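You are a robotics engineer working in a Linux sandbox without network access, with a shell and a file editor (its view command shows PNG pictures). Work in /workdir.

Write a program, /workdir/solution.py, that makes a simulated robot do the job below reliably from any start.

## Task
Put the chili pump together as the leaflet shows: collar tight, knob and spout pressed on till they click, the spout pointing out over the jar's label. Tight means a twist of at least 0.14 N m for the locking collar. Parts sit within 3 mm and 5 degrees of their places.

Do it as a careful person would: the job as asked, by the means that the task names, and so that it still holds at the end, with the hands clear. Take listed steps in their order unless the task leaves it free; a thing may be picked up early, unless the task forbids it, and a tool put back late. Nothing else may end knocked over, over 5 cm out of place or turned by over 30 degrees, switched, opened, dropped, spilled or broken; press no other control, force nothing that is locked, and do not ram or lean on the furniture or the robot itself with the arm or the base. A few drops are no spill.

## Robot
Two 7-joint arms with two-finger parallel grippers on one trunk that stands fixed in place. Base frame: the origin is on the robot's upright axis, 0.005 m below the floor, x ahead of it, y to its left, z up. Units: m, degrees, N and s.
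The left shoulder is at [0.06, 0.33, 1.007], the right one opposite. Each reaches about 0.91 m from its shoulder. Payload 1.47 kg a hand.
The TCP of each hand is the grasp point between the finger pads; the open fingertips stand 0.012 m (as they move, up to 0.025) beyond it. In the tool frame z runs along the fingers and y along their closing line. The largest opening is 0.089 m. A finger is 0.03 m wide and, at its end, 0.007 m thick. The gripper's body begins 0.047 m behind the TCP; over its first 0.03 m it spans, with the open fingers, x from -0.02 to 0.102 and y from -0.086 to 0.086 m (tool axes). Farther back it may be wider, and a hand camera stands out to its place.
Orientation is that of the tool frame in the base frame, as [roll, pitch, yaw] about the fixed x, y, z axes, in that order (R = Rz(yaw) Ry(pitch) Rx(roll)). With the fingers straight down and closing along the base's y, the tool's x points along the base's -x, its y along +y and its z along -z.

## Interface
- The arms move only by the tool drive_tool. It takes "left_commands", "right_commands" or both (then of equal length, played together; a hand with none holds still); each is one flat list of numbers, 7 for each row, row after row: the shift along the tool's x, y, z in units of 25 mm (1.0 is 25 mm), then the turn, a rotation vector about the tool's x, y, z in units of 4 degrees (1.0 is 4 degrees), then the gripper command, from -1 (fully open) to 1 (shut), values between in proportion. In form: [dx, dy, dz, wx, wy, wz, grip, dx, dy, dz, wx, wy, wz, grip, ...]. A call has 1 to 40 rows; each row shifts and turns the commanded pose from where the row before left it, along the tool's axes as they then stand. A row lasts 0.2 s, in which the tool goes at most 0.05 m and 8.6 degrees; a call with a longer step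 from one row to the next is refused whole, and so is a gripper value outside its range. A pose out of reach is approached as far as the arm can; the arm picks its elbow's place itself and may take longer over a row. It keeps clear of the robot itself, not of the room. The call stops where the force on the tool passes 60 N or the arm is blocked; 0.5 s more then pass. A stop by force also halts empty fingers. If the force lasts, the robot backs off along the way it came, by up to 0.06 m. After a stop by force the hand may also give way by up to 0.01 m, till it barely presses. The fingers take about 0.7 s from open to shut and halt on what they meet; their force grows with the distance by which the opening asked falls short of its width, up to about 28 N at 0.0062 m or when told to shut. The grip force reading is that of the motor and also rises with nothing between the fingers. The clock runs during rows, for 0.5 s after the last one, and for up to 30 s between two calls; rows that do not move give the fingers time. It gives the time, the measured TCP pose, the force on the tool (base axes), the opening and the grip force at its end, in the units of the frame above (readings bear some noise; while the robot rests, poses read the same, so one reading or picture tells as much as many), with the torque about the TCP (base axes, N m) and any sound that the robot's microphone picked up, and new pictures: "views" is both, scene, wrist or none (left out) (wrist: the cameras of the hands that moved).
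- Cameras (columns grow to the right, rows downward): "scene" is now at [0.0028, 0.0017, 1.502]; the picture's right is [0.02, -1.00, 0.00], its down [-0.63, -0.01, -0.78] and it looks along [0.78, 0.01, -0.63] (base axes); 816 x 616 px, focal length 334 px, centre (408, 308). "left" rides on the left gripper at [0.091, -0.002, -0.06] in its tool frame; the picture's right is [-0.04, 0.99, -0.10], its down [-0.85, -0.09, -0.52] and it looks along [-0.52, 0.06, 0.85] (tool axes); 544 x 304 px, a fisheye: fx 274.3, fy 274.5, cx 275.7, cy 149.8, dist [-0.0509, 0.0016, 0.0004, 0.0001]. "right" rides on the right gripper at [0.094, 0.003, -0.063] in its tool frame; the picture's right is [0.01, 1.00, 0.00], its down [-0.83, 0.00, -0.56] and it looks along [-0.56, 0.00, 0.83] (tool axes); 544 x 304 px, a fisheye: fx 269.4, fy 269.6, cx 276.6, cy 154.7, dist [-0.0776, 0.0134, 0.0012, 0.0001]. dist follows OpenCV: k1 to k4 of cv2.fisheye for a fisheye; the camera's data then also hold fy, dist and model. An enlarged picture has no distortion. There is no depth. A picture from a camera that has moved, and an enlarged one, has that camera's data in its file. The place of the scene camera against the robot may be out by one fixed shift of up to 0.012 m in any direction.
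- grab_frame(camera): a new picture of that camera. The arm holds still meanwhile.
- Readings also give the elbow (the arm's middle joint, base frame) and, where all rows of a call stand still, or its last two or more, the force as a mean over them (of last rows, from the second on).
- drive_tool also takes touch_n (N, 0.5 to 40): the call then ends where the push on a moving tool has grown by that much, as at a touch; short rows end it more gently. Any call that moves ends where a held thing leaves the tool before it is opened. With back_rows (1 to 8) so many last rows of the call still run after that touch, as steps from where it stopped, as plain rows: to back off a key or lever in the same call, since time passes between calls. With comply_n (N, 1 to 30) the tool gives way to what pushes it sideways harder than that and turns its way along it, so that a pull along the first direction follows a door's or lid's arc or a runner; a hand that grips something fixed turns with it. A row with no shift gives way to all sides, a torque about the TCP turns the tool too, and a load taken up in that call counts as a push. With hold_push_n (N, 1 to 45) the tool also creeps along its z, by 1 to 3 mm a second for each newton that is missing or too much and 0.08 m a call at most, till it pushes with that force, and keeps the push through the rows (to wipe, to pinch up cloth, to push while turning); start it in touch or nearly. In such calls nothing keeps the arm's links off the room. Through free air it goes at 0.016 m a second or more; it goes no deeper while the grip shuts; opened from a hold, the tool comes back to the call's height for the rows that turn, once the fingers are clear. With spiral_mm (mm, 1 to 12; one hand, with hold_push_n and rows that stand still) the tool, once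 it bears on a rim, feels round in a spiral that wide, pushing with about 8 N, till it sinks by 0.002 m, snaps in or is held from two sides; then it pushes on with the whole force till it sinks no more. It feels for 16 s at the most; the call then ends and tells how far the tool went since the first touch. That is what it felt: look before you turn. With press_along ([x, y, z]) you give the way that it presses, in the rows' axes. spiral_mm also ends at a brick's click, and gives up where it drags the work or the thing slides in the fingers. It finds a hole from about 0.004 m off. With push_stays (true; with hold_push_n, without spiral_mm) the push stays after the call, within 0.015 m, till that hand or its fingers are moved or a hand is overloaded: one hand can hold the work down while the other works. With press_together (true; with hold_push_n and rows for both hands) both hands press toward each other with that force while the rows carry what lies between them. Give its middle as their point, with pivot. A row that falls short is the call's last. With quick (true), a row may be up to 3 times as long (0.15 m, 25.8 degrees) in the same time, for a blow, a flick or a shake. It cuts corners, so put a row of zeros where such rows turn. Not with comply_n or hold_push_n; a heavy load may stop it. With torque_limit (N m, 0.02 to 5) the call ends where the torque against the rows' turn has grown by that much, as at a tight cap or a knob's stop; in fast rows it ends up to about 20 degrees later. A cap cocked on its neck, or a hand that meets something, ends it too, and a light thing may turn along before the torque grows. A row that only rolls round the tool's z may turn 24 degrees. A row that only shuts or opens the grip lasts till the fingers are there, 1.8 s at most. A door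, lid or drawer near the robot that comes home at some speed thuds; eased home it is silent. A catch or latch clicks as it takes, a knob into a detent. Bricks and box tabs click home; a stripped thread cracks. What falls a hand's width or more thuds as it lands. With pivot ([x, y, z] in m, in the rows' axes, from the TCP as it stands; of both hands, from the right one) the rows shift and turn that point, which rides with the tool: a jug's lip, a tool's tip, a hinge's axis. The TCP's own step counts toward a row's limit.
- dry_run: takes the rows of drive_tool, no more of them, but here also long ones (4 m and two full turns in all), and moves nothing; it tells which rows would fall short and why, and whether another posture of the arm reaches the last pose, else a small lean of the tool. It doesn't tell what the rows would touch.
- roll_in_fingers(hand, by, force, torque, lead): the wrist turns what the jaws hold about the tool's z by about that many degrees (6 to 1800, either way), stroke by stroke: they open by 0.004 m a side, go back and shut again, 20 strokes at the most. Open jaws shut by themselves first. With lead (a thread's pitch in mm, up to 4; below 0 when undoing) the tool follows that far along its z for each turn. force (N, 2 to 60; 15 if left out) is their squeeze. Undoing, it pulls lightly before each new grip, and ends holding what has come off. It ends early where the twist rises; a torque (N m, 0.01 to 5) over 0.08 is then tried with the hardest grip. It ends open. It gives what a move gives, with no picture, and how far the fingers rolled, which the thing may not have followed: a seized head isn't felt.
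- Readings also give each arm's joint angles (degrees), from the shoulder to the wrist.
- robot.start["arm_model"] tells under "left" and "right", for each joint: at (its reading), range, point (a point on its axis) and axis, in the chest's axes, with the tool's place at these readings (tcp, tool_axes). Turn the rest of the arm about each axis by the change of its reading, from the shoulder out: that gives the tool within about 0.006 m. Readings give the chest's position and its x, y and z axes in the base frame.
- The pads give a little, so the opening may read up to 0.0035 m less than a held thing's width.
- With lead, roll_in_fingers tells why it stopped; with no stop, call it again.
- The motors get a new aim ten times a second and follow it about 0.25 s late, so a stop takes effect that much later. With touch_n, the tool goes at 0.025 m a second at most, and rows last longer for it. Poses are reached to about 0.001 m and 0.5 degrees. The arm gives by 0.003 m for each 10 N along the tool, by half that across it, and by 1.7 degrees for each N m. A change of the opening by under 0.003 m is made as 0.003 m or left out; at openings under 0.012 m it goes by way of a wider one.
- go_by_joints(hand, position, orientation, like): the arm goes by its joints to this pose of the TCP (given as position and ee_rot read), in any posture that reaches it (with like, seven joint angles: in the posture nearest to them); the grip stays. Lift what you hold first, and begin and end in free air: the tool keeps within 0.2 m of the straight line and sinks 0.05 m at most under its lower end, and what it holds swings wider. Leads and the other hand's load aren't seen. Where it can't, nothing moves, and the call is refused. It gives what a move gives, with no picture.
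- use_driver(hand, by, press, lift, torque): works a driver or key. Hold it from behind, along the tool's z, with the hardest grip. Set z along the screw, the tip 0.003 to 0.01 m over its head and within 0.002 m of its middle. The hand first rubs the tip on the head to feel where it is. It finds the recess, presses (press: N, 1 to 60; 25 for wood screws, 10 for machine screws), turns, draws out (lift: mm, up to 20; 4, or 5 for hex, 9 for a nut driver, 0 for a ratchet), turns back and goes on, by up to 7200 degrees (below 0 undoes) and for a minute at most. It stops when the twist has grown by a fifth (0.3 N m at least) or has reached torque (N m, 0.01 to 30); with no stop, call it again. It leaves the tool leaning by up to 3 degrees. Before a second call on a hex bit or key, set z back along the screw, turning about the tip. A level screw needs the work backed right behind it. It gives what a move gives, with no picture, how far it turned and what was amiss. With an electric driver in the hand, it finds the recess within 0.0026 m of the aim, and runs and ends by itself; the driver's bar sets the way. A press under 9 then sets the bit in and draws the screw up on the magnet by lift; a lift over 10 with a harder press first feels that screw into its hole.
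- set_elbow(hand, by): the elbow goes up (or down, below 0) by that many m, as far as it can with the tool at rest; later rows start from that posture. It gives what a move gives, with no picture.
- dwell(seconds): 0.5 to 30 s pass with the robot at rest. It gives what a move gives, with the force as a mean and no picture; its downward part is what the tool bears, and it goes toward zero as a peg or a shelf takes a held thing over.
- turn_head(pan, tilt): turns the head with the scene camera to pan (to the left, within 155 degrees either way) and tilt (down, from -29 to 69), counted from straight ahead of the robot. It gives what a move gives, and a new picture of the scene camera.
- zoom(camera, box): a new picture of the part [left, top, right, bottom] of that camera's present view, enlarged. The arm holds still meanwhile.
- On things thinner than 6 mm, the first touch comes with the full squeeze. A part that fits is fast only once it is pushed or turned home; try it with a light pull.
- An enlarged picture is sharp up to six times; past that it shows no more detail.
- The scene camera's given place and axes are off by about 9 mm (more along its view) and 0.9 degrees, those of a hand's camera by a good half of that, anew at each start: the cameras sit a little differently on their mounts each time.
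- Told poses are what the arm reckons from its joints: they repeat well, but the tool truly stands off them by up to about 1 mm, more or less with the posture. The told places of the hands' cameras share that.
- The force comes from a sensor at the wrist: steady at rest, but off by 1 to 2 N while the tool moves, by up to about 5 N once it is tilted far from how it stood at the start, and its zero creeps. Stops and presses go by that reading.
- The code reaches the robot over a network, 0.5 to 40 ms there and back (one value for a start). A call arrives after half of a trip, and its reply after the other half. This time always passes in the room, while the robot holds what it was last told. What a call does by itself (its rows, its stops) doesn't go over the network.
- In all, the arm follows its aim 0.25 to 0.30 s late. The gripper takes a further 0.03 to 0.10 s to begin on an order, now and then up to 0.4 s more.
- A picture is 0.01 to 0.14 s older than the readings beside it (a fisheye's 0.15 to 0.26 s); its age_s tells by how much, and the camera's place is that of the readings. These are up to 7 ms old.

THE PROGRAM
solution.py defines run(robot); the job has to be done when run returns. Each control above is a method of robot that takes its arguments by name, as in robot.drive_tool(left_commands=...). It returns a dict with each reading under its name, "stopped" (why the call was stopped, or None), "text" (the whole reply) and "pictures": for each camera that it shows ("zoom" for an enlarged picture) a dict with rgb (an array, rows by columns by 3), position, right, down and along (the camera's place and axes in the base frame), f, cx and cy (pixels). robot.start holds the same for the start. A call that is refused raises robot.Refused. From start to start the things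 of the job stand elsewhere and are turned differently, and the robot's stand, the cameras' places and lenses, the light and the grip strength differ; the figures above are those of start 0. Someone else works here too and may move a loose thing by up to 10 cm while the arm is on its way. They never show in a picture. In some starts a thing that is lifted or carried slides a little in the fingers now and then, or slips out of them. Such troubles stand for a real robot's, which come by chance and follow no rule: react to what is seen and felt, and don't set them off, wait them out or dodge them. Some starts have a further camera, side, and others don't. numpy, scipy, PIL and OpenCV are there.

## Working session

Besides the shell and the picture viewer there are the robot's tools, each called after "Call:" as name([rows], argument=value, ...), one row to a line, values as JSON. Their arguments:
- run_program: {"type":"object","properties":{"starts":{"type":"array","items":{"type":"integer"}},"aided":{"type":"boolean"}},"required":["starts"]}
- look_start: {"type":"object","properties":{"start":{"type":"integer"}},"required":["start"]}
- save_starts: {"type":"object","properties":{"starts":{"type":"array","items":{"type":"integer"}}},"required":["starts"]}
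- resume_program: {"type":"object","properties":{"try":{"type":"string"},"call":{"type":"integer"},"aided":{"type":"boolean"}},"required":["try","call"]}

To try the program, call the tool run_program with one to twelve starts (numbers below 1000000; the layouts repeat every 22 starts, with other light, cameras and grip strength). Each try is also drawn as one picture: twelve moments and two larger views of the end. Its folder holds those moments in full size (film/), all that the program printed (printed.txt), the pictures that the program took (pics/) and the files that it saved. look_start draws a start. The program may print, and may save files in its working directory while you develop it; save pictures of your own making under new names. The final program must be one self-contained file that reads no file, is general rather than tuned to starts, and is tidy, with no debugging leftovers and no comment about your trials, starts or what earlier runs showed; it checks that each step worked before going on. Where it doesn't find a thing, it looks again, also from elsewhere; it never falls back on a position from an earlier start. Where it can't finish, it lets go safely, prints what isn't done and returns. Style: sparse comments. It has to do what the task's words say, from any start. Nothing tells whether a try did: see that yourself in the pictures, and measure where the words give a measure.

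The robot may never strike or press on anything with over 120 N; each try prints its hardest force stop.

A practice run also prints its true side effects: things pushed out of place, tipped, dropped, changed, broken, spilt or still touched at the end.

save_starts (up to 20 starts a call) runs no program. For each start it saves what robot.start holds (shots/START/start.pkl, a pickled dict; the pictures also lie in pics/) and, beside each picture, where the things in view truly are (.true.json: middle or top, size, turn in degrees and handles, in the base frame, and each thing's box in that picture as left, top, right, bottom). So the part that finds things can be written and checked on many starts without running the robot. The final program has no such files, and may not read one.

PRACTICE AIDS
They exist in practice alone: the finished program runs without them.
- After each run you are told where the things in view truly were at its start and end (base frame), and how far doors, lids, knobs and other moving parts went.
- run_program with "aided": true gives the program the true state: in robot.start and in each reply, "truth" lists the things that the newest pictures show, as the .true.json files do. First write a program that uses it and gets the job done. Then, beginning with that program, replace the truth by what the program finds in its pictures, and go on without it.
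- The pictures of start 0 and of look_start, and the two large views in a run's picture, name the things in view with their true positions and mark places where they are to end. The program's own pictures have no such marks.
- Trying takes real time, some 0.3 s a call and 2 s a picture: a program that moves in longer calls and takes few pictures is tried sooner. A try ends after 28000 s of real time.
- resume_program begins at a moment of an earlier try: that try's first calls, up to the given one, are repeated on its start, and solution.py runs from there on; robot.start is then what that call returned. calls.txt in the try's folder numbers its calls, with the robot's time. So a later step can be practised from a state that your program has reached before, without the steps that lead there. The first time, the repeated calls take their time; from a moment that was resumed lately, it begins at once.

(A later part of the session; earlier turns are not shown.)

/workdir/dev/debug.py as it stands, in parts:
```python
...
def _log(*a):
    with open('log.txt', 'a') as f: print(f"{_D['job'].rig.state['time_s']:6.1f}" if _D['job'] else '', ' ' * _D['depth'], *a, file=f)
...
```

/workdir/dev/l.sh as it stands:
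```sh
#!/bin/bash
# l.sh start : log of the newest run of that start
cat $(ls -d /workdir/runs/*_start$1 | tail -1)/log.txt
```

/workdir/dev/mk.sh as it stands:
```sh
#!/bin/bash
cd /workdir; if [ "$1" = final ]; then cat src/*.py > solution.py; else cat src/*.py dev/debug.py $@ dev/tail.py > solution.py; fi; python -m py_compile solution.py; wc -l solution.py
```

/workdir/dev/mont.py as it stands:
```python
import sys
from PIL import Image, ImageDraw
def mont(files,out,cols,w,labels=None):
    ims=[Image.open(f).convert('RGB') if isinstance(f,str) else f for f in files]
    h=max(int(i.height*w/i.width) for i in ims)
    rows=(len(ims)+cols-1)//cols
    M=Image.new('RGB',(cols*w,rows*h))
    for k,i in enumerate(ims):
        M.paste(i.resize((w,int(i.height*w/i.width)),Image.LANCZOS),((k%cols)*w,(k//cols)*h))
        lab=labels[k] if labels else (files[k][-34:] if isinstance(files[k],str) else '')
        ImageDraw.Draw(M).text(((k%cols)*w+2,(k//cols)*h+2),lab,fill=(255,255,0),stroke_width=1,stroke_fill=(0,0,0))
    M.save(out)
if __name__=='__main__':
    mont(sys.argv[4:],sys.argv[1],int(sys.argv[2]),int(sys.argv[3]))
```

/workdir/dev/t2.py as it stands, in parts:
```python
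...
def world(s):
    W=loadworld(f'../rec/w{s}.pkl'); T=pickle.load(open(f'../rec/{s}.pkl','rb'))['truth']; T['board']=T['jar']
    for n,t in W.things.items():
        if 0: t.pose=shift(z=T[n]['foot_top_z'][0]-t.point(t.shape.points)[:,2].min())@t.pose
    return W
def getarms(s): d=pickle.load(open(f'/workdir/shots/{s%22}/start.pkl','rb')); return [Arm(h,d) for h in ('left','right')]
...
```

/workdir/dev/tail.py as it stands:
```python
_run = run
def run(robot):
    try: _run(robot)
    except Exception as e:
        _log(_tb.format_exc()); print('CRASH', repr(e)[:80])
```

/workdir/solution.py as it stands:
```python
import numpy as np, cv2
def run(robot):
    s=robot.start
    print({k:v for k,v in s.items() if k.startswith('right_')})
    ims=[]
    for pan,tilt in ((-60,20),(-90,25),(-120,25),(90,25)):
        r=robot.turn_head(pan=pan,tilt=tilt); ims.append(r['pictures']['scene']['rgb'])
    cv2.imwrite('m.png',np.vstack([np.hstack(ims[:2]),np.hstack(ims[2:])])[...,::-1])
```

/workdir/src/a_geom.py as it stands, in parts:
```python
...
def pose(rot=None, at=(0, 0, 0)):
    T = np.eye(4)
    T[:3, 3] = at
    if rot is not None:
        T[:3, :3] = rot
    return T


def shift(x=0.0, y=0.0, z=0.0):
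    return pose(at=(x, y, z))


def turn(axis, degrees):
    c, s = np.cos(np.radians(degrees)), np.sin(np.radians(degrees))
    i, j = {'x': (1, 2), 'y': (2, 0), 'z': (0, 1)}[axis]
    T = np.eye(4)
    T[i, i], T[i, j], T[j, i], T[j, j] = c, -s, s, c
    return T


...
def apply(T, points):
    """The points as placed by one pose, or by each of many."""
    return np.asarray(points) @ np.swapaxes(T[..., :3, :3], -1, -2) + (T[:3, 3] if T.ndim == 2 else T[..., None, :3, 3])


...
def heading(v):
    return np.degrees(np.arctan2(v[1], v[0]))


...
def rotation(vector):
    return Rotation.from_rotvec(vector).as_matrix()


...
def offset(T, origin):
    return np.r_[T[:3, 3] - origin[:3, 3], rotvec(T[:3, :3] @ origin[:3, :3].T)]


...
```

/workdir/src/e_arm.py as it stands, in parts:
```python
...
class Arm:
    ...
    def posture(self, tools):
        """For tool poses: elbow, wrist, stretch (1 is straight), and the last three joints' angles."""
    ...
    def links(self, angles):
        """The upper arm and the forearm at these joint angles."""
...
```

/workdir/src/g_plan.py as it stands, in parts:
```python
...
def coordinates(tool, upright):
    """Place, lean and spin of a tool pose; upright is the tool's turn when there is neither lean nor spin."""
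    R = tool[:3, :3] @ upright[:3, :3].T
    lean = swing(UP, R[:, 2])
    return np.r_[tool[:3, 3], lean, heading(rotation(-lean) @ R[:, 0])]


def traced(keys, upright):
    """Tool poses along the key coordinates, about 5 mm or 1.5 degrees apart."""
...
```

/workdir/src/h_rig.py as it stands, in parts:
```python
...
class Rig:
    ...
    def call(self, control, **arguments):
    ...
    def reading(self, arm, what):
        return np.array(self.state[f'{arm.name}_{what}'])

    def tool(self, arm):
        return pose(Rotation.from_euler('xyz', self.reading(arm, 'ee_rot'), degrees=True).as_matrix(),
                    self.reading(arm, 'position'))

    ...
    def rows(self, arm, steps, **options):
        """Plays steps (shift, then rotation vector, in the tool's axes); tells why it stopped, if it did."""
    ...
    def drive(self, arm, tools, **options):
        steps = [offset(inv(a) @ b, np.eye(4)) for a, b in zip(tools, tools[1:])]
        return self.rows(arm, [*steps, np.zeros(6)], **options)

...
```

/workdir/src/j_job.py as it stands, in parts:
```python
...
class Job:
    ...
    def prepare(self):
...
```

View /workdir/runs/030_start21/m.png

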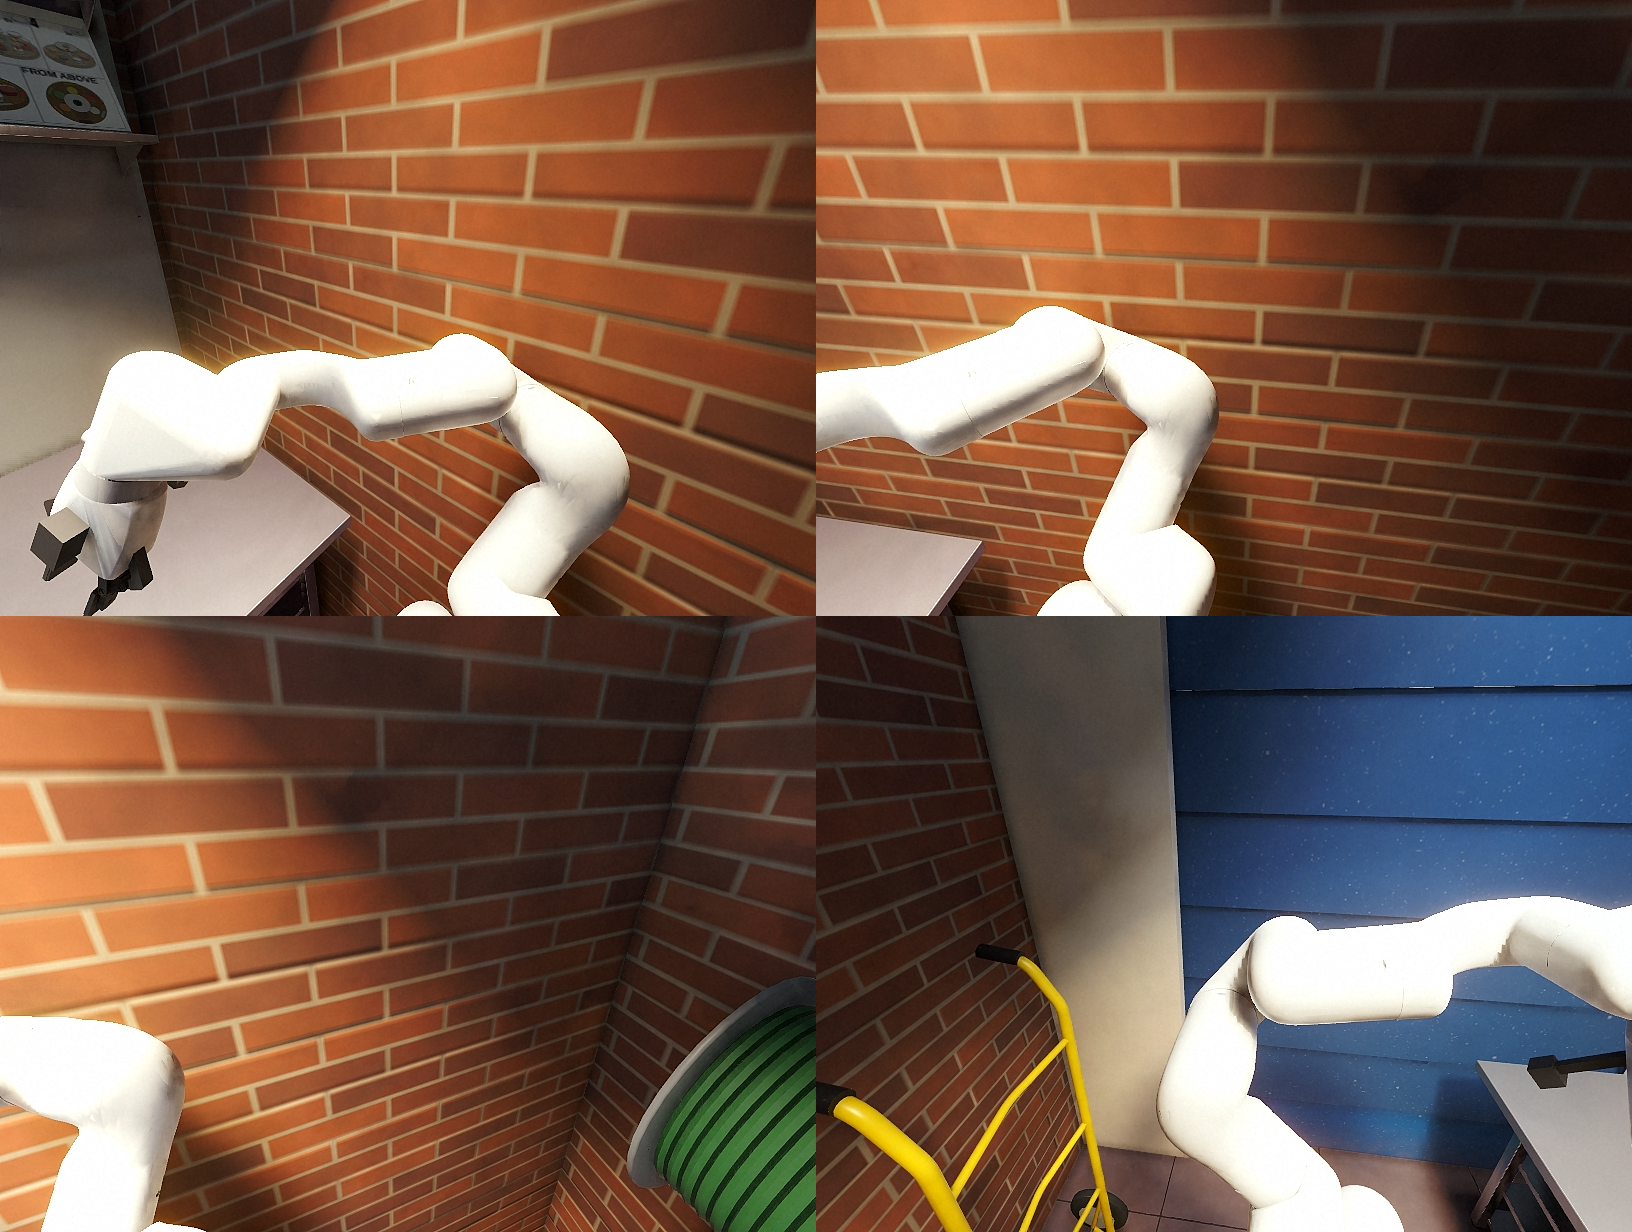

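```bash
cd /workdir; cd dev; cat lib.py; cat > /tmp/a.py <<'E'
import sys; sys.path.insert(0,'/workdir/dev')
from t2 import *
for s in range(22):
    if s==20: continue
    W=world(s); arms=getarms(s); d=pickle.load(open(f'/workdir/shots/{s}/start.pkl','rb'))
    e=W.table[np.argmin(W.table[:,1])]; f=W.table[np.argmin(W.table[:,0])]; l=W.table[np.argmax(W.table[:,1])]
    D=lambda e,p:-(e[:2]@np.array(p)[:2]+e[2])
    print(s,f'yaw {heading(-f[:2]):.1f} right-edge from r.shoulder {D(e,arms[1].shoulder):.3f} elbow {D(e,d["right_elbow"]):.3f} left {D(l,arms[0].shoulder):.3f} width {D(e,(0,0))+D(l,(0,0)):.3f} front {-D(f,(0,0)):.3f}',d['right_joint angles'],d['left_joint angles'][:4])
a=getarms(21)[1]; W=world(21); e=W.table[np.argmin(W.table[:,1])]
L=a.links(np.array([53.3, -42.3, -23.9, 135.9, -13.7, 56.7, 115.3]))
for fr,h in zip(L.shape.frames,L.shape.halves):
    p=apply(inv(fr),[(0,0,-h[2]+.05),(0,0,h[2]-.05)]); print(p.round(3),[round(D(e,q),3) for q in p])
print(d['arm_model']['right'])
E
python /tmp/a.py
```

```text
import os; os.environ["OMP_NUM_THREADS"]=os.environ["OPENBLAS_NUM_THREADS"]="1"
import glob,pickle,json,sys,os
for f in sorted(glob.glob('/workdir/src/*.py')): exec(compile(open(f).read(),f,'exec'))
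from PIL import Image
sys.path.insert(0,'/workdir/dev')
from mont import mont
np.set_printoptions(precision=4,suppress=True,linewidth=170)
def campose(c):
    U,_,V=np.linalg.svd(np.array([c['right'],c['down'],c['along']]).T); return pose(U@V,c['position'])
def loadlog(d):
    L=pickle.load(open(d+'/log.pkl','rb'))
    for c in L: c['rgb']=cv2.imdecode(c['rgb'],1)
    return L
def draw(view,things,others=(),k=1):
    im=cv2.resize(view.rgb,None,fx=k,fy=k,interpolation=cv2.INTER_CUBIC)
    for t in things:
        _,_,px,n,_=view.trace(t,[*things,*others])
        for p in px: cv2.circle(im,tuple(int(v) for v in np.round(((p+.5)*k-.5)*16)),16,(0,255,0),-1,cv2.LINE_AA,4)
    return Image.fromarray(im)
def rundir(s): return glob.glob(f'/workdir/runs/00[345]_start{s}')[0]
def picview(f,doubt=(0,)*6):
    c=json.load(open(f.replace('.png','.json'))); c['rgb']=np.array(Image.open(f).convert('RGB'))
    return View(c,Thing('cam',None,campose(c),doubt))
def truth(s):
    T={t['name'].split()[-1]:t for f in glob.glob(f'/workdir/shots/{s}/pics/*.true.json') for t in json.load(open(f))['things']}
    if s: T.update({t['name'].split()[-1]:t for t in json.load(open(rundir(s)+'/truth.json'))})
    return T
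def grid(ims,cols,f='/workdir/view/a.png',w=None):
    ims=[im if isinstance(im,Image.Image) else Image.fromarray(im) for im in ims]
    if w: ims=[im.resize((w,int(im.size[1]*w/im.size[0])),Image.LANCZOS) for im in ims]
    a,b=max(i.size[0] for i in ims),max(i.size[1] for i in ims)
    W=Image.new('RGB',(a*cols,b*((len(ims)+cols-1)//cols)))
    for i,im in enumerate(ims): W.paste(im,(a*(i%cols),b*(i//cols)))
    W.save(f)
0 yaw -1.0 right-edge from r.shoulder 0.314 elbow 0.409 left 0.510 width 1.484 front 0.509 [-47.2, -35.6, 3.3, 127.6, 1.9, 87.9, 135.4] [72.0, -26.4, -41.8, 121.8]
1 yaw 9.5 right-edge from r.shoulder 0.423 elbow 0.446 left 0.406 width 1.480 front 0.501 [-42.4, -15.3, 3.2, 115.2, 0.8, 80.1, 140.5] [51.3, -30.3, -16.7, 120.9]
2 yaw -3.5 right-edge from r.shoulder 0.280 elbow 0.298 left 0.546 width 1.485 front 0.534 [-40.6, -15.3, 2.2, 116.7, 0.6, 78.4, 141.5] [89.6, -45.5, -51.7, 125.2]
3 yaw -13.0 right-edge from r.shoulder 0.387 elbow 0.206 left 0.546 width 1.576 front 0.487 [61.0, -45.9, -33.4, 125.1, -23.4, 95.2, -145.9] [36.6, -11.7, 1.9, 109.1]
4 yaw 1.5 right-edge from r.shoulder 0.378 elbow 0.229 left 0.620 width 1.659 front 0.571 [92.6, -36.8, -52.7, 117.1, -28.6, 87.5, -132.5] [64.6, -28.4, -25.0, 115.8]
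5 yaw -8.0 right-edge from r.shoulder 0.207 elbow 0.140 left 0.623 width 1.484 front 0.516 [65.5, -20.1, -35.7, 115.5, -11.6, 81.2, -146.7] [68.6, -37.3, -39.7, 126.1]
6 yaw -3.0 right-edge from r.shoulder 0.257 elbow 0.148 left 0.697 width 1.613 front 0.509 [94.2, -28.2, -60.3, 109.1, -24.3, 86.2, -141.1] [71.9, -26.8, -42.8, 125.4]
7 yaw 1.5 right-edge from r.shoulder 0.381 elbow 0.274 left 0.664 width 1.705 front 0.474 [64.9, -29.1, -36.1, 120.0, -16.7, 84.5, -146.1] [49.0, -12.6, -21.1, 117.5]
8 yaw 13.0 right-edge from r.shoulder 0.225 elbow 0.241 left 0.388 width 1.257 front 0.515 [8.6, 15.6, 28.9, 88.5, -7.6, 77.8, -141.8] [-37.4, -27.3, 22.7, 127.7]
9 yaw -8.0 right-edge from r.shoulder 0.268 elbow 0.180 left 0.568 width 1.490 front 0.588 [61.0, -26.2, -22.5, 117.0, -9.8, 87.6, -139.1] [47.6, -10.9, -19.1, 114.4]
10 yaw -4.0 right-edge from r.shoulder 0.302 elbow 0.317 left 0.518 width 1.478 front 0.559 [-41.0, -15.2, -1.3, 117.9, -0.3, 77.4, 137.8] [70.0, -33.1, -41.7, 127.7]
11 yaw -9.5 right-edge from r.shoulder 0.407 elbow 0.266 left 0.422 width 1.480 front 0.490 [63.4, -36.1, -36.3, 125.8, -20.5, 84.9, -145.4] [36.0, -9.1, 4.2, 110.4]
12 yaw -2.0 right-edge from r.shoulder 0.318 elbow 0.234 left 0.498 width 1.475 front 0.520 [65.8, -23.3, -37.5, 123.0, -14.4, 76.3, -146.0] [70.6, -32.1, -38.8, 116.4]
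13 yaw -5.0 right-edge from r.shoulder 0.384 elbow 0.236 left 0.607 width 1.649 front 0.491 [63.1, -38.3, -34.8, 121.9, -20.6, 90.9, -145.8] [47.1, -9.5, -18.3, 116.3]
14 yaw -9.5 right-edge from r.shoulder 0.155 elbow 0.244 left 0.710 width 1.516 front 0.519 [-49.6, -36.2, 7.1, 129.4, 4.2, 86.6, 135.8] [71.3, -29.3, -40.3, 119.4]
15 yaw -7.0 right-edge from r.shoulder 0.417 elbow 0.260 left 0.498 width 1.570 front 0.575 [85.1, -38.6, -54.8, 113.6, -30.6, 91.0, -143.3] [36.9, -10.1, 2.9, 112.7]
16 yaw 13.5 right-edge from r.shoulder 0.545 elbow 0.375 left 0.289 width 1.476 front 0.505 [89.2, -40.6, -50.3, 120.0, -30.1, 88.9, -132.6] [72.6, -25.1, -40.6, 114.8]
17 yaw 12.0 right-edge from r.shoulder 0.286 elbow 0.319 left 0.526 width 1.458 front 0.511 [27.0, 7.1, 11.9, 86.4, -1.5, 86.6, -141.0] [-77.4, -11.3, 57.6, 107.3]
18 yaw -3.5 right-edge from r.shoulder 0.299 elbow 0.318 left 0.524 width 1.482 front 0.559 [-44.2, -15.0, 3.2, 123.5, 0.8, 71.4, 138.6] [39.1, -25.5, -6.8, 117.9]
19 yaw -5.5 right-edge from r.shoulder 0.296 elbow 0.382 left 0.534 width 1.487 front 0.485 [-45.2, -36.8, 0.6, 139.0, 0.4, 77.9, 135.4] [47.3, -21.8, -11.6, 115.0]
21 yaw -8.0 right-edge from r.shoulder 0.224 elbow 0.131 left 0.602 width 1.480 front 0.499 [62.0, -27.3, -23.3, 117.1, -10.5, 88.3, -138.6] [51.0, -31.7, -16.8, 120.7]
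[[ 0.06  -0.33   1.007]
 [-0.058 -0.488  1.224]] [np.float64(0.224), np.float64(0.051)]
[[-0.058 -0.488  1.224]
 [-0.02  -0.472  1.256]] [np.float64(0.051), np.float64(0.072)]
[[-0.02  -0.472  1.256]
 [-0.001 -0.485  1.33 ]] [np.float64(0.072), np.float64(0.063)]
[[-0.001 -0.485  1.33 ]
 [ 0.272 -0.281  1.295]] [np.float64(0.063), np.float64(0.303)]
{'at': [61.95, -27.33, -23.27, 117.15, -10.49, 88.34, -138.58], 'range': [[-175.0, 175.0], [-116.0, 118.0], [-175.0, 175.0], [-3.0, 181.0], [-175.0, 175.0], [-95.0, 178.0], [-175.0, 175.0]], 'point': [[0.06, -0.33, 0.0], [0.06, -0.33, 0.0], [-0.0033, -0.4487, 0.2603], [0.0352, -0.4207, 0.2824], [0.3032, -0.2035, 0.3483], [0.3032, -0.2035, 0.3483], [0.3602, -0.1534, 0.2513]], 'axis': [[0.0, 0.0, 1.0], [-0.8826, 0.4702, 0.0], [-0.2159, -0.4052, 0.8884], [-0.6457, 0.7417, 0.1814], [0.7502, 0.6605, -0.03], [-0.6608, 0.7506, -0.0005], [-0.0003, -0.001, -1.0]], 'slides': [False, False, False, False, False, False, False], 'tcp': [0.3601, -0.1535, 0.1015], 'tool_axes': [[-1.0, 0.001, 0.0003], [0.001, 1.0, -0.001], [-0.0003, -0.001, -1.0]]}
```

```bash
cd /workdir && grep -l "leant" runs/*/log.txt | head
cat > dev/x5.py <<'E'
def assemble(self):
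    rig=self.rig; arm=rig.arms[1]; rec=[]
    J=lambda: rig.reading(arm,'joint angles')
    _log('EXP start',J()); self.prepare(); _log('EXP rest',J(),rig.reading(arm,'elbow'),arm.posture(rig.tool(arm))[0])
    r=rig.robot.dry_run(right_commands=[0,0,1,0,0,0,-1]); _log('EXP',{k:v for k,v in r.items() if k not in('pictures','truth')})
    q=J(); T=rig.tool(arm)
    like=[heading(arm.posture(T)[1]-arm.shoulder),q[1],0,*q[3:]]
    rig.call('go_by_joints',hand='right',position=T[:3,3].tolist(),orientation=rig.reading(arm,'ee_rot').tolist(),like=[float(x) for x in like])
    _log('EXP like',np.round(like,1),J(),rig.reading(arm,'elbow'),arm.posture(rig.tool(arm))[0])
    rig.rows(arm,np.zeros((30,6))); _log('EXP still',J())
    goals=[shift(.6,.2,1.05)@turn('z',45)@turn('y',-30)@DOWN,arm.rest,shift(.6,-.2,.95)@DOWN,shift(.6,0,1.0)@turn('z',90)@turn('y',-50)@DOWN,arm.rest,shift(.6,-.2,1.0)@turn('z',-70)@turn('y',-50)@DOWN,arm.rest,shift(.4,0,1.1)@DOWN,arm.rest]
    for g in goals:
        tools=traced(np.array([coordinates(rig.tool(arm),DOWN),coordinates(g,DOWN)]),DOWN); tools=tools[np.linspace(0,len(tools)-1,41).round().astype(int)]
        for k in range(0,40,8):
            q=J(); rig.drive(arm,tools[k:k+9]); rec.append((q,tools[k:k+9],J())); _log('EXP',J(),rig.reading(arm,'elbow')-arm.posture(rig.tool(arm))[0])
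        _log('EXP')
    _p.dump(rec,open('ik.pkl','wb'))
Job.assemble=assemble
E
dev/mk.sh dev/x5.py
```

```text
runs/029_start21/log.txt
2003 solution.py
```

Call:
run_program(starts=[16], aided=true)

```text
start 16: the program ran to its end; ended at 168 s after 82 calls; force stops 0; side effects: none; picture: runs/031_start16/film.png
truly, at the start (base frame, m): pump jar middle [0.658, 0.128, 0.804], turned 70.0 degrees; pump body middle [0.664, -0.09, 0.832], turned 108.0 degrees; pump plunger middle [0.755, -0.165, 0.801], turned 8.0 degrees; locking collar middle [0.64, -0.242, 0.761], turned -79.0 degrees; plunger knob middle [0.729, -0.212, 0.763], turned 64.0 degrees; pump spout middle [0.833, -0.252, 0.755], turned -28.0 degrees; pump parts board middle [0.706, -0.161, 0.759], turned -71.0 degrees
truly, at the end (base frame, m): pump jar middle [0.658, 0.128, 0.804], turned 70.0 degrees; pump body middle [0.664, -0.09, 0.832], turned 108.0 degrees; pump plunger middle [0.755, -0.165, 0.801], turned 8.0 degrees; locking collar middle [0.64, -0.242, 0.761], turned -79.0 degrees; plunger knob middle [0.729, -0.212, 0.763], turned 64.0 degrees; pump spout middle [0.833, -0.252, 0.755], turned -28.0 degrees
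Not done: body, plunger, collar, knob, spout.
```

```bash
cd /workdir && dev/l.sh 16 | grep -E "EXP|TROUBLE|Error|like" | cut -c1-420
```

```text
  EXP start [  89.2  -40.6  -50.3  120.   -30.1   88.9 -132.6]
  53.4  EXP rest [-28.9 -55.3   4.4 137.1  29.5  82.9 125.9] [-0.123  -0.2237  1.2169] [-0.1397 -0.2651  1.2176]
  53.4  EXP {'stopped': None, 'text': 'every row is in reach', 'every row is in reach': ''}
  55.0  . r 0 {'hand': 'right', 'position': [0.3408, -0.33, 1.147], 'orientation': [176.7, 29.8, -152.5], 'like': [-17.97884661230996, -55.3, 0.0, 137.1, 29.5, 82.9, 125.9]} [0.3409, -0.3299, 1.1469] [176.7, 29.8, -152.4] F [-0.2, -0.1, 0.0] Mz -0.02 w 0.0887
  55.0  EXP like [-18.  -55.3   0.  137.1  29.5  82.9 125.9] [-23.2 -55.1   1.8 137.4  26.3  80.8 129.2] [-0.133  -0.246   1.2181] [-0.1396 -0.2651  1.2178]
  61.6  EXP still [-23.3 -55.1   1.8 137.4  26.4  80.8 129.2]
  64.0  EXP [ -9.8 -48.   12.3 138.   28.7  66.4 106.5] [-0.0055  0.0743 -0.0053]
  66.3  EXP [ -0.3 -31.9  21.2 131.5  25.4  51.9  82.4] [-0.025   0.0639 -0.0058]
  68.7  EXP [  4.2 -11.1  29.  118.6  13.   41.9  60.2] [-0.0155  0.0234 -0.0016]
  71.1  EXP [ 10.4  13.4  33.7  97.6 -10.   41.5  41.4] [ 0.0201 -0.0221 -0.002 ]
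  73.4  EXP [ 24.7  40.6  33.3  62.7 -27.2  52.7  11.7] [ 0.0359 -0.0321 -0.0098]
  73.4  EXP
  75.8  EXP [11.  13.  32.8 98.  -9.1 41.2 40.6] [ 0.0193 -0.0209 -0.0018]
  78.2  EXP [  5.6 -10.9  27.6 118.6  12.5  42.   60.7] [-0.0146  0.0213 -0.0006]
  80.6  EXP [  1.  -31.9  20.1 131.9  24.6  51.3  82.9] [-0.0238  0.0606 -0.0054]
  82.9  EXP [ -9.9 -48.3  12.4 138.2  28.7  66.2 106.3] [-0.005   0.0758 -0.0055]
  85.3  EXP [-24.  -55.1   2.  137.3  26.7  81.1 128.4] [0.0081 0.021  0.0001]
  85.3  EXP
  87.7  EXP [-15.7 -44.9   6.7 137.4  22.5  70.7 106.7] [ 0.0056  0.0375 -0.0012]
  90.0  EXP [ -9.2 -31.1   9.3 133.4  16.7  62.9  85.2] [-0.0002  0.03   -0.0008]
  92.4  EXP [ -4.3 -15.1  10.9 125.4   9.5  59.1  62.6] [-0.0022  0.0152 -0.0008]
  94.8  EXP [ -1.4   1.1  12.4 113.5   2.4  60.3  40.2] [ 0.0001 -0.001   0.    ]
  97.2  EXP [ 0.6 17.6 14.8 98.1 -5.1 64.8 17. ] [ 0.0042 -0.0166 -0.0006]
  97.2  EXP
  99.5  EXP [-3.2 17.7 19.6 97.7  4.4 62.8 -4.7] [ 0.0052 -0.0225 -0.0009]
 101.9  EXP [ -6.9  18.2  24.6  98.1  13.6  60.1 -26. ] [ 0.0079 -0.0288 -0.0023]
 104.3  EXP [-10.4  19.7  30.   98.4  22.4  57.1 -47.3] [ 0.0098 -0.0365 -0.0032]
 106.6  EXP [-14.   22.   36.3  98.9  31.3  53.6 -69.9] [ 0.014  -0.0468 -0.0046]
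 109.0  EXP [-17.6  25.8  43.5  99.4  39.9  49.1 -93.5] [ 0.0205 -0.0615 -0.0092]
 109.0  EXP
 111.4  EXP [-22.    3.7  38.3 113.9  47.9  54.8 -51.2] [ 0.0029 -0.0099  0.0002]
 113.7  EXP [-26.1 -16.7  32.8 124.5  50.4  63.5  -7.3] [-0.0059  0.0476 -0.0041]
 116.1  EXP [-33.7 -34.9  28.6 131.5  50.   74.1  34.2] [ 0.0057  0.1027 -0.0131]
 118.5  EXP [-43.7 -49.7  22.6 134.9  46.9  85.6  74.4] [ 0.0412  0.1365 -0.0206]
 120.8  EXP [-56.8 -59.4  15.4 135.   43.1  96.  110.7] [ 0.0896  0.1327 -0.0158]
 120.8  EXP
 123.2  EXP [-55.5 -60.8  29.7 135.1  42.7  83.8 101.5] [ 0.0689  0.215  -0.0538]
 125.6  EXP [-57.3 -59.4  46.1 132.1  39.6  72.   93.6] [ 0.0188  0.2477 -0.0934]
 128.0  EXP [-64.  -56.8  62.  125.2  32.6  64.4  88.1] [-0.0272  0.2426 -0.1143]
 130.3  EXP [-76.5 -57.7  78.7 113.3  23.3  62.9  82.7] [-0.0611  0.2174 -0.126 ]
 132.8  EXP [-89.9 -63.1  91.3  97.8  15.4  67.   76. ] [-0.0772  0.1811 -0.1236]
 132.8  EXP
 135.2  EXP [-76.3 -57.6  78.8 113.5  23.1  62.7  83.3] [-0.0622  0.2173 -0.125 ]
 137.6  EXP [-63.7 -56.6  62.1 125.3  32.3  64.3  88.5] [-0.0284  0.2416 -0.1135]
 140.0  EXP [-56.3 -58.5  45.9 132.2  38.4  71.3  94.5] [ 0.0152  0.2434 -0.0898]
 142.3  EXP [-54.8 -60.6  29.6 135.3  42.4  83.2 102.1] [ 0.0677  0.2134 -0.0522]
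 144.7  EXP [-55.9 -59.3  15.3 135.2  42.7  95.3 111.2] [ 0.0864  0.1322 -0.0165]
 144.7  EXP
 147.1  EXP [-47.  -60.2  22.7 133.3  41.6  92.6  94.7] [ 0.0543  0.1985 -0.0349]
 149.4  EXP [-39.3 -55.9  31.1 128.6  39.3  89.5  77.8] [-0.0032  0.2156 -0.0507]
 151.8  EXP [-34.7 -46.3  41.  120.2  35.3  87.3  60.6] [-0.049   0.1848 -0.0501]
 154.2  EXP [-34.5 -33.5  53.4 109.5  28.3  85.9  44.9] [-0.0661  0.13   -0.0343]
 156.6  EXP [-48.7 -12.4  83.8  94.9  12.5  86.5  34.4] [-0.0352  0.0432 -0.0063]
 156.6  EXP
 158.9  EXP [-33.  -32.4  52.7 109.8  27.4  85.2  45.6] [-0.0643  0.1245 -0.0319]
 161.3  EXP [-32.9 -45.4  40.3 120.5  34.1  86.2  61.8] [-0.0497  0.1788 -0.0468]
 163.7  EXP [-37.8 -55.2  30.5 128.8  38.6  88.8  78.6] [-0.0044  0.2079 -0.0475]
 166.1  EXP [-45.5 -60.1  22.2 133.8  41.   91.5  95.2] [ 0.0506  0.195  -0.0337]
 168.4  EXP [-54.9 -58.9  14.7 135.4  42.4  95.  111.5] [ 0.0829  0.1253 -0.0143]
 168.4  EXP
```

```bash
cd /workdir/dev && cat > /tmp/a.py <<'E'
import sys; sys.path.insert(0,'/workdir/dev')
from t2 import *
d=pickle.load(open('/workdir/shots/16/start.pkl','rb')); a=getarms(16)[1]; m=d['arm_model']['right']
T0=pose(np.transpose(m['tool_axes']),m['tcp'])
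def fk(q):
    T,P,A=a.chest,[],[]
    for p,ax,c in zip(a.points,a.axes,np.radians(q-a.angles)):
        P.append(apply(T,p)); A.append(T[:3,:3]@ax); T=T@pose(rotation(c*ax),p)@shift(*-p)
    T=T@T0; P,A=np.array(P),np.array(A)
    return T,np.vstack([np.cross(A,T[:3,3]-P).T,A.T])
rec=pickle.load(open('../runs/031_start16/ik.pkl','rb'))
for q,tools,q1 in rec:
    q=q.copy()
    for t in tools:
        for _ in range(2):
            T,J=fk(q); q+=np.degrees(np.linalg.pinv(J)@offset(t,T))
    n=np.linalg.svd(J)[2][-1]; n*=np.sign(n[2]-n[0])
    print(q1,(q1-q).round(1),round((q1-q)@n,1),n.round(2))
E
python /tmp/a.py
```

```text
[ -9.8 -48.   12.3 138.   28.7  66.4 106.5] [-0.3  0.2  0.1 -0.2  0.2  0.2 -0.2] 0.5 [-0.67 -0.1   0.39 -0.05  0.45  0.23 -0.38]
[ -0.3 -31.9  21.2 131.5  25.4  51.9  82.4] [-0.1  0.1  0.1 -0.2 -0.   0.2 -0.1] 0.2 [-0.65 -0.12  0.49 -0.04  0.43  0.15 -0.32]
[  4.2 -11.1  29.  118.6  13.   41.9  60.2] [ 0.2  0.  -0.1 -0.   0.  -0.1 -0.1] -0.1 [-0.7  -0.07  0.64 -0.01  0.24  0.03 -0.17]
[ 10.4  13.4  33.7  97.6 -10.   41.5  41.4] [ 0.6  0.  -0.7 -0.1  0.3 -0.1 -0.2] -1.0 [-0.61  0.1   0.7  -0.01 -0.3   0.03  0.19]
[ 24.7  40.6  33.3  62.7 -27.2  52.7  11.7] [ 0.6 -0.1 -1.  -0.1  0.5 -0.1 -0.2] -1.2 [-0.35  0.17  0.67 -0.04 -0.58  0.13  0.24]
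[11.  13.  32.8 98.  -9.1 41.2 40.6] [ 0.4 -0.4 -0.7  0.3  1.3 -0.3 -1.1] -1.4 [-0.61  0.1   0.7  -0.01 -0.29  0.03  0.18]
[  5.6 -10.9  27.6 118.6  12.5  42.   60.7] [ 0.5  0.1 -0.6 -0.1  0.2  0.3 -0.1] -0.7 [-0.7  -0.07  0.65 -0.01  0.23  0.03 -0.16]
[  1.  -31.9  20.1 131.9  24.6  51.3  82.9] [ 0.1 -0.  -0.3 -0.   0.1  0.  -0.2] -0.1 [-0.65 -0.12  0.49 -0.03  0.43  0.14 -0.32]
[ -9.9 -48.3  12.4 138.2  28.7  66.2 106.3] [-1.1  0.   0.5 -0.2  0.8  0.5 -0.7] 1.7 [-0.66 -0.09  0.39 -0.05  0.45  0.22 -0.38]
[-24.  -55.1   2.  137.3  26.7  81.1 128.4] [-0.3  0.4 -0.  -0.4  0.2  0.3 -0.4] 0.5 [-0.7  -0.01  0.32 -0.05  0.4   0.25 -0.42]
[-15.7 -44.9   6.7 137.4  22.5  70.7 106.7] [-0.2 -0.1  0.3  0.1  0.2 -0.1 -0.1] 0.4 [-0.69 -0.05  0.43 -0.04  0.41  0.17 -0.38]
[ -9.2 -31.1   9.3 133.4  16.7  62.9  85.2] [-0.3 -0.   0.3  0.   0.  -0.3  0.1] 0.3 [-0.69 -0.05  0.54 -0.02  0.36  0.1  -0.3 ]
[ -4.3 -15.1  10.9 125.4   9.5  59.1  62.6] [-0.1  0.1  0.2  0.  -0.2 -0.2  0.3] 0.1 [-0.71 -0.03  0.64 -0.01  0.21  0.03 -0.17]
[ -1.4   1.1  12.4 113.5   2.4  60.3  40.2] [-0.   0.3 -0.1 -0.3 -0.1  0.3  0.2] -0.0 [-0.71  0.    0.71  0.   -0.01 -0.    0.01]
[ 0.6 17.6 14.8 98.1 -5.1 64.8 17. ] [ 0.2 -0.  -0.2  0.2 -0.2 -0.3  0.1] -0.2 [-0.62  0.05  0.72 -0.   -0.25  0.02  0.17]
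[-3.2 17.7 19.6 97.7  4.4 62.8 -4.7] [ 0.1  0.  -0.1 -0.2  0.2  0.2 -0.1] -0.2 [-0.62  0.07  0.72  0.   -0.26 -0.01  0.17]
[ -6.9  18.2  24.6  98.1  13.6  60.1 -26. ] [ 0.2 -0.1 -0.2 -0.1  0.   0.2  0.3] -0.2 [-0.61  0.09  0.71  0.01 -0.28 -0.05  0.18]
[-10.4  19.7  30.   98.4  22.4  57.1 -47.3] [ 0.2  0.1 -0.1 -0.3  0.   0.3  0.1] -0.2 [-0.59  0.11  0.71  0.02 -0.31 -0.08  0.19]
[-14.   22.   36.3  98.9  31.3  53.6 -69.9] [ 0.2  0.1 -0.1 -0.4 -0.1  0.5  0.3] -0.1 [-0.56  0.15  0.69  0.03 -0.35 -0.13  0.2 ]
[-17.6  25.8  43.5  99.4  39.9  49.1 -93.5] [ 0.   0.2  0.  -0.2  0.1  0.3  0.1] -0.0 [-0.52  0.2   0.66  0.04 -0.41 -0.18  0.22]
[-22.    3.7  38.3 113.9  47.9  54.8 -51.2] [ 0.5  0.  -0.5 -0.1 -0.2 -0.   0.1] -0.7 [-0.69  0.03  0.72  0.01 -0.06 -0.04  0.03]
[-26.1 -16.7  32.8 124.5  50.4  63.5  -7.3] [ 1.1  0.1 -0.8 -0.1 -0.5 -0.2  0.4] -1.5 [-0.72 -0.13  0.6  -0.03  0.21  0.18 -0.13]
[-33.7 -34.9  28.6 131.5  50.   74.1  34.2] [-0.6 -0.4  0.5 -0.1  0.3  0.3 -0.2] 0.9 [-0.7  -0.2   0.46 -0.05  0.32  0.32 -0.23]
[-43.7 -49.7  22.6 134.9  46.9  85.6  74.4] [ 0.   0.   0.1 -0.1 -0.1 -0.1 -0.1] -0.0 [-0.7  -0.21  0.32 -0.06  0.34  0.39 -0.31]
[-56.8 -59.4  15.4 135.   43.1  96.  110.7] [ 0.1 -0.  -0.  -0.1 -0.1 -0.   0. ] -0.1 [-0.72 -0.15  0.23 -0.06  0.32  0.41 -0.37]
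[-55.5 -60.8  29.7 135.1  42.7  83.8 101.5] [-0.4  0.   0.1 -0.3  0.2  0.4 -0.1] 0.6 [-0.64 -0.3   0.18 -0.06  0.4   0.4  -0.37]
[-57.3 -59.4  46.1 132.1  39.6  72.   93.6] [ 0.  -0.2  0.2  0.1  0.3 -0.2 -0.1] 0.2 [-0.52 -0.44  0.12 -0.06  0.48  0.37 -0.39]
[-64.  -56.8  62.  125.2  32.6  64.4  88.1] [ 0.4  0.4 -0.1  0.1 -0.3 -0.6  0.1] -0.7 [-0.35 -0.52  0.01 -0.06  0.57  0.31 -0.43]
[-76.5 -57.7  78.7 113.3  23.3  62.9  82.7] [-0.1  0.2  0.2 -0.2 -0.3 -0.  -0. ] 0.3 [ 0.14  0.55  0.17  0.05 -0.63 -0.22  0.45]
[-89.9 -63.1  91.3  97.8  15.4  67.   76. ] [ 0.1  0.1 -0.   0.   0.1 -0.  -0.1] -0.1 [-0.01  0.52  0.35  0.03 -0.64 -0.13  0.42]
[-76.3 -57.6  78.8 113.5  23.1  62.7  83.3] [-0.  -0.3  0.1 -0.   0.   0.   0.2] -0.1 [ 0.14  0.55  0.17  0.05 -0.63 -0.21  0.45]
[-63.7 -56.6  62.1 125.3  32.3  64.3  88.5] [-0.1 -0.7  0.   0.1  0.7  0.  -0.4] 1.0 [-0.35 -0.52  0.02 -0.06  0.57  0.29 -0.43]
[-56.3 -58.5  45.9 132.2  38.4  71.3  94.5] [ 0.4  0.   0.1  0.2 -0.4 -0.4  0.3] -0.6 [-0.52 -0.43  0.13 -0.06  0.49  0.36 -0.4 ]
[-54.8 -60.6  29.6 135.3  42.4  83.2 102.1] [-0.4 -0.3  0.2 -0.1  0.3  0.3  0. ] 0.6 [-0.64 -0.3   0.19 -0.06  0.4   0.4  -0.37]
[-55.9 -59.3  15.3 135.2  42.7  95.3 111.2] [ 0.6 -0.   0.   0.1 -0.3 -0.5  0.3] -0.8 [-0.72 -0.15  0.23 -0.06  0.32  0.41 -0.37]
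[-47.  -60.2  22.7 133.3  41.6  92.6  94.7] [-0.2 -0.1 -0.  -0.1  0.3  0.3  0.3] 0.3 [-0.69 -0.23  0.2  -0.06  0.35  0.4  -0.38]
[-39.3 -55.9  31.1 128.6  39.3  89.5  77.8] [ 0.1 -0.1 -0.1  0.1  0.1  0.   0.2] -0.1 [-0.66 -0.31  0.19 -0.06  0.38  0.37 -0.38]
[-34.7 -46.3  41.  120.2  35.3  87.3  60.6] [-0.2 -0.  -0.1 -0.2  0.4  0.4  0.1] 0.3 [-0.63 -0.38  0.21 -0.06  0.42  0.32 -0.38]
[-34.5 -33.5  53.4 109.5  28.3  85.9  44.9] [-0.1 -0.4 -0.2 -0.1  0.4  0.2 -0. ] 0.5 [-0.6  -0.43  0.23 -0.05  0.44  0.24 -0.37]
[-48.7 -12.4  83.8  94.9  12.5  86.5  34.4] [-0.6  0.3  0.5 -0.5 -0.1  0.3  0.2] -0.1 [-0.39 -0.57 -0.03 -0.03  0.56  0.12 -0.44]
[-33.  -32.4  52.7 109.8  27.4  85.2  45.6] [ 0.2 -0.4 -0.3  0.4  0.4 -0.3 -0.3] 0.2 [-0.62 -0.42  0.25 -0.05  0.44  0.23 -0.37]
[-32.9 -45.4  40.3 120.5  34.1  86.2  61.8] [ 0.8  0.3 -0.3  0.2 -0.3 -0.5  0.7] -1.3 [-0.63 -0.37  0.22 -0.06  0.41  0.31 -0.38]
[-37.8 -55.2  30.5 128.8  38.6  88.8  78.6] [ 0.  -0.3 -0.   0.2  0.3  0.1 -0.1] 0.2 [-0.66 -0.3   0.21 -0.06  0.38  0.36 -0.38]
[-45.5 -60.1  22.2 133.8  41.   91.5  95.2] [-0.  -0.5  0.1  0.4  0.2 -0.2  0. ] 0.1 [-0.69 -0.23  0.21 -0.06  0.35  0.39 -0.38]
[-54.9 -58.9  14.7 135.4  42.4  95.  111.5] [-0.2  0.   0.   0.1  0.2  0.2 -0.3] 0.4 [-0.72 -0.15  0.24 -0.06  0.32  0.4  -0.37]
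```

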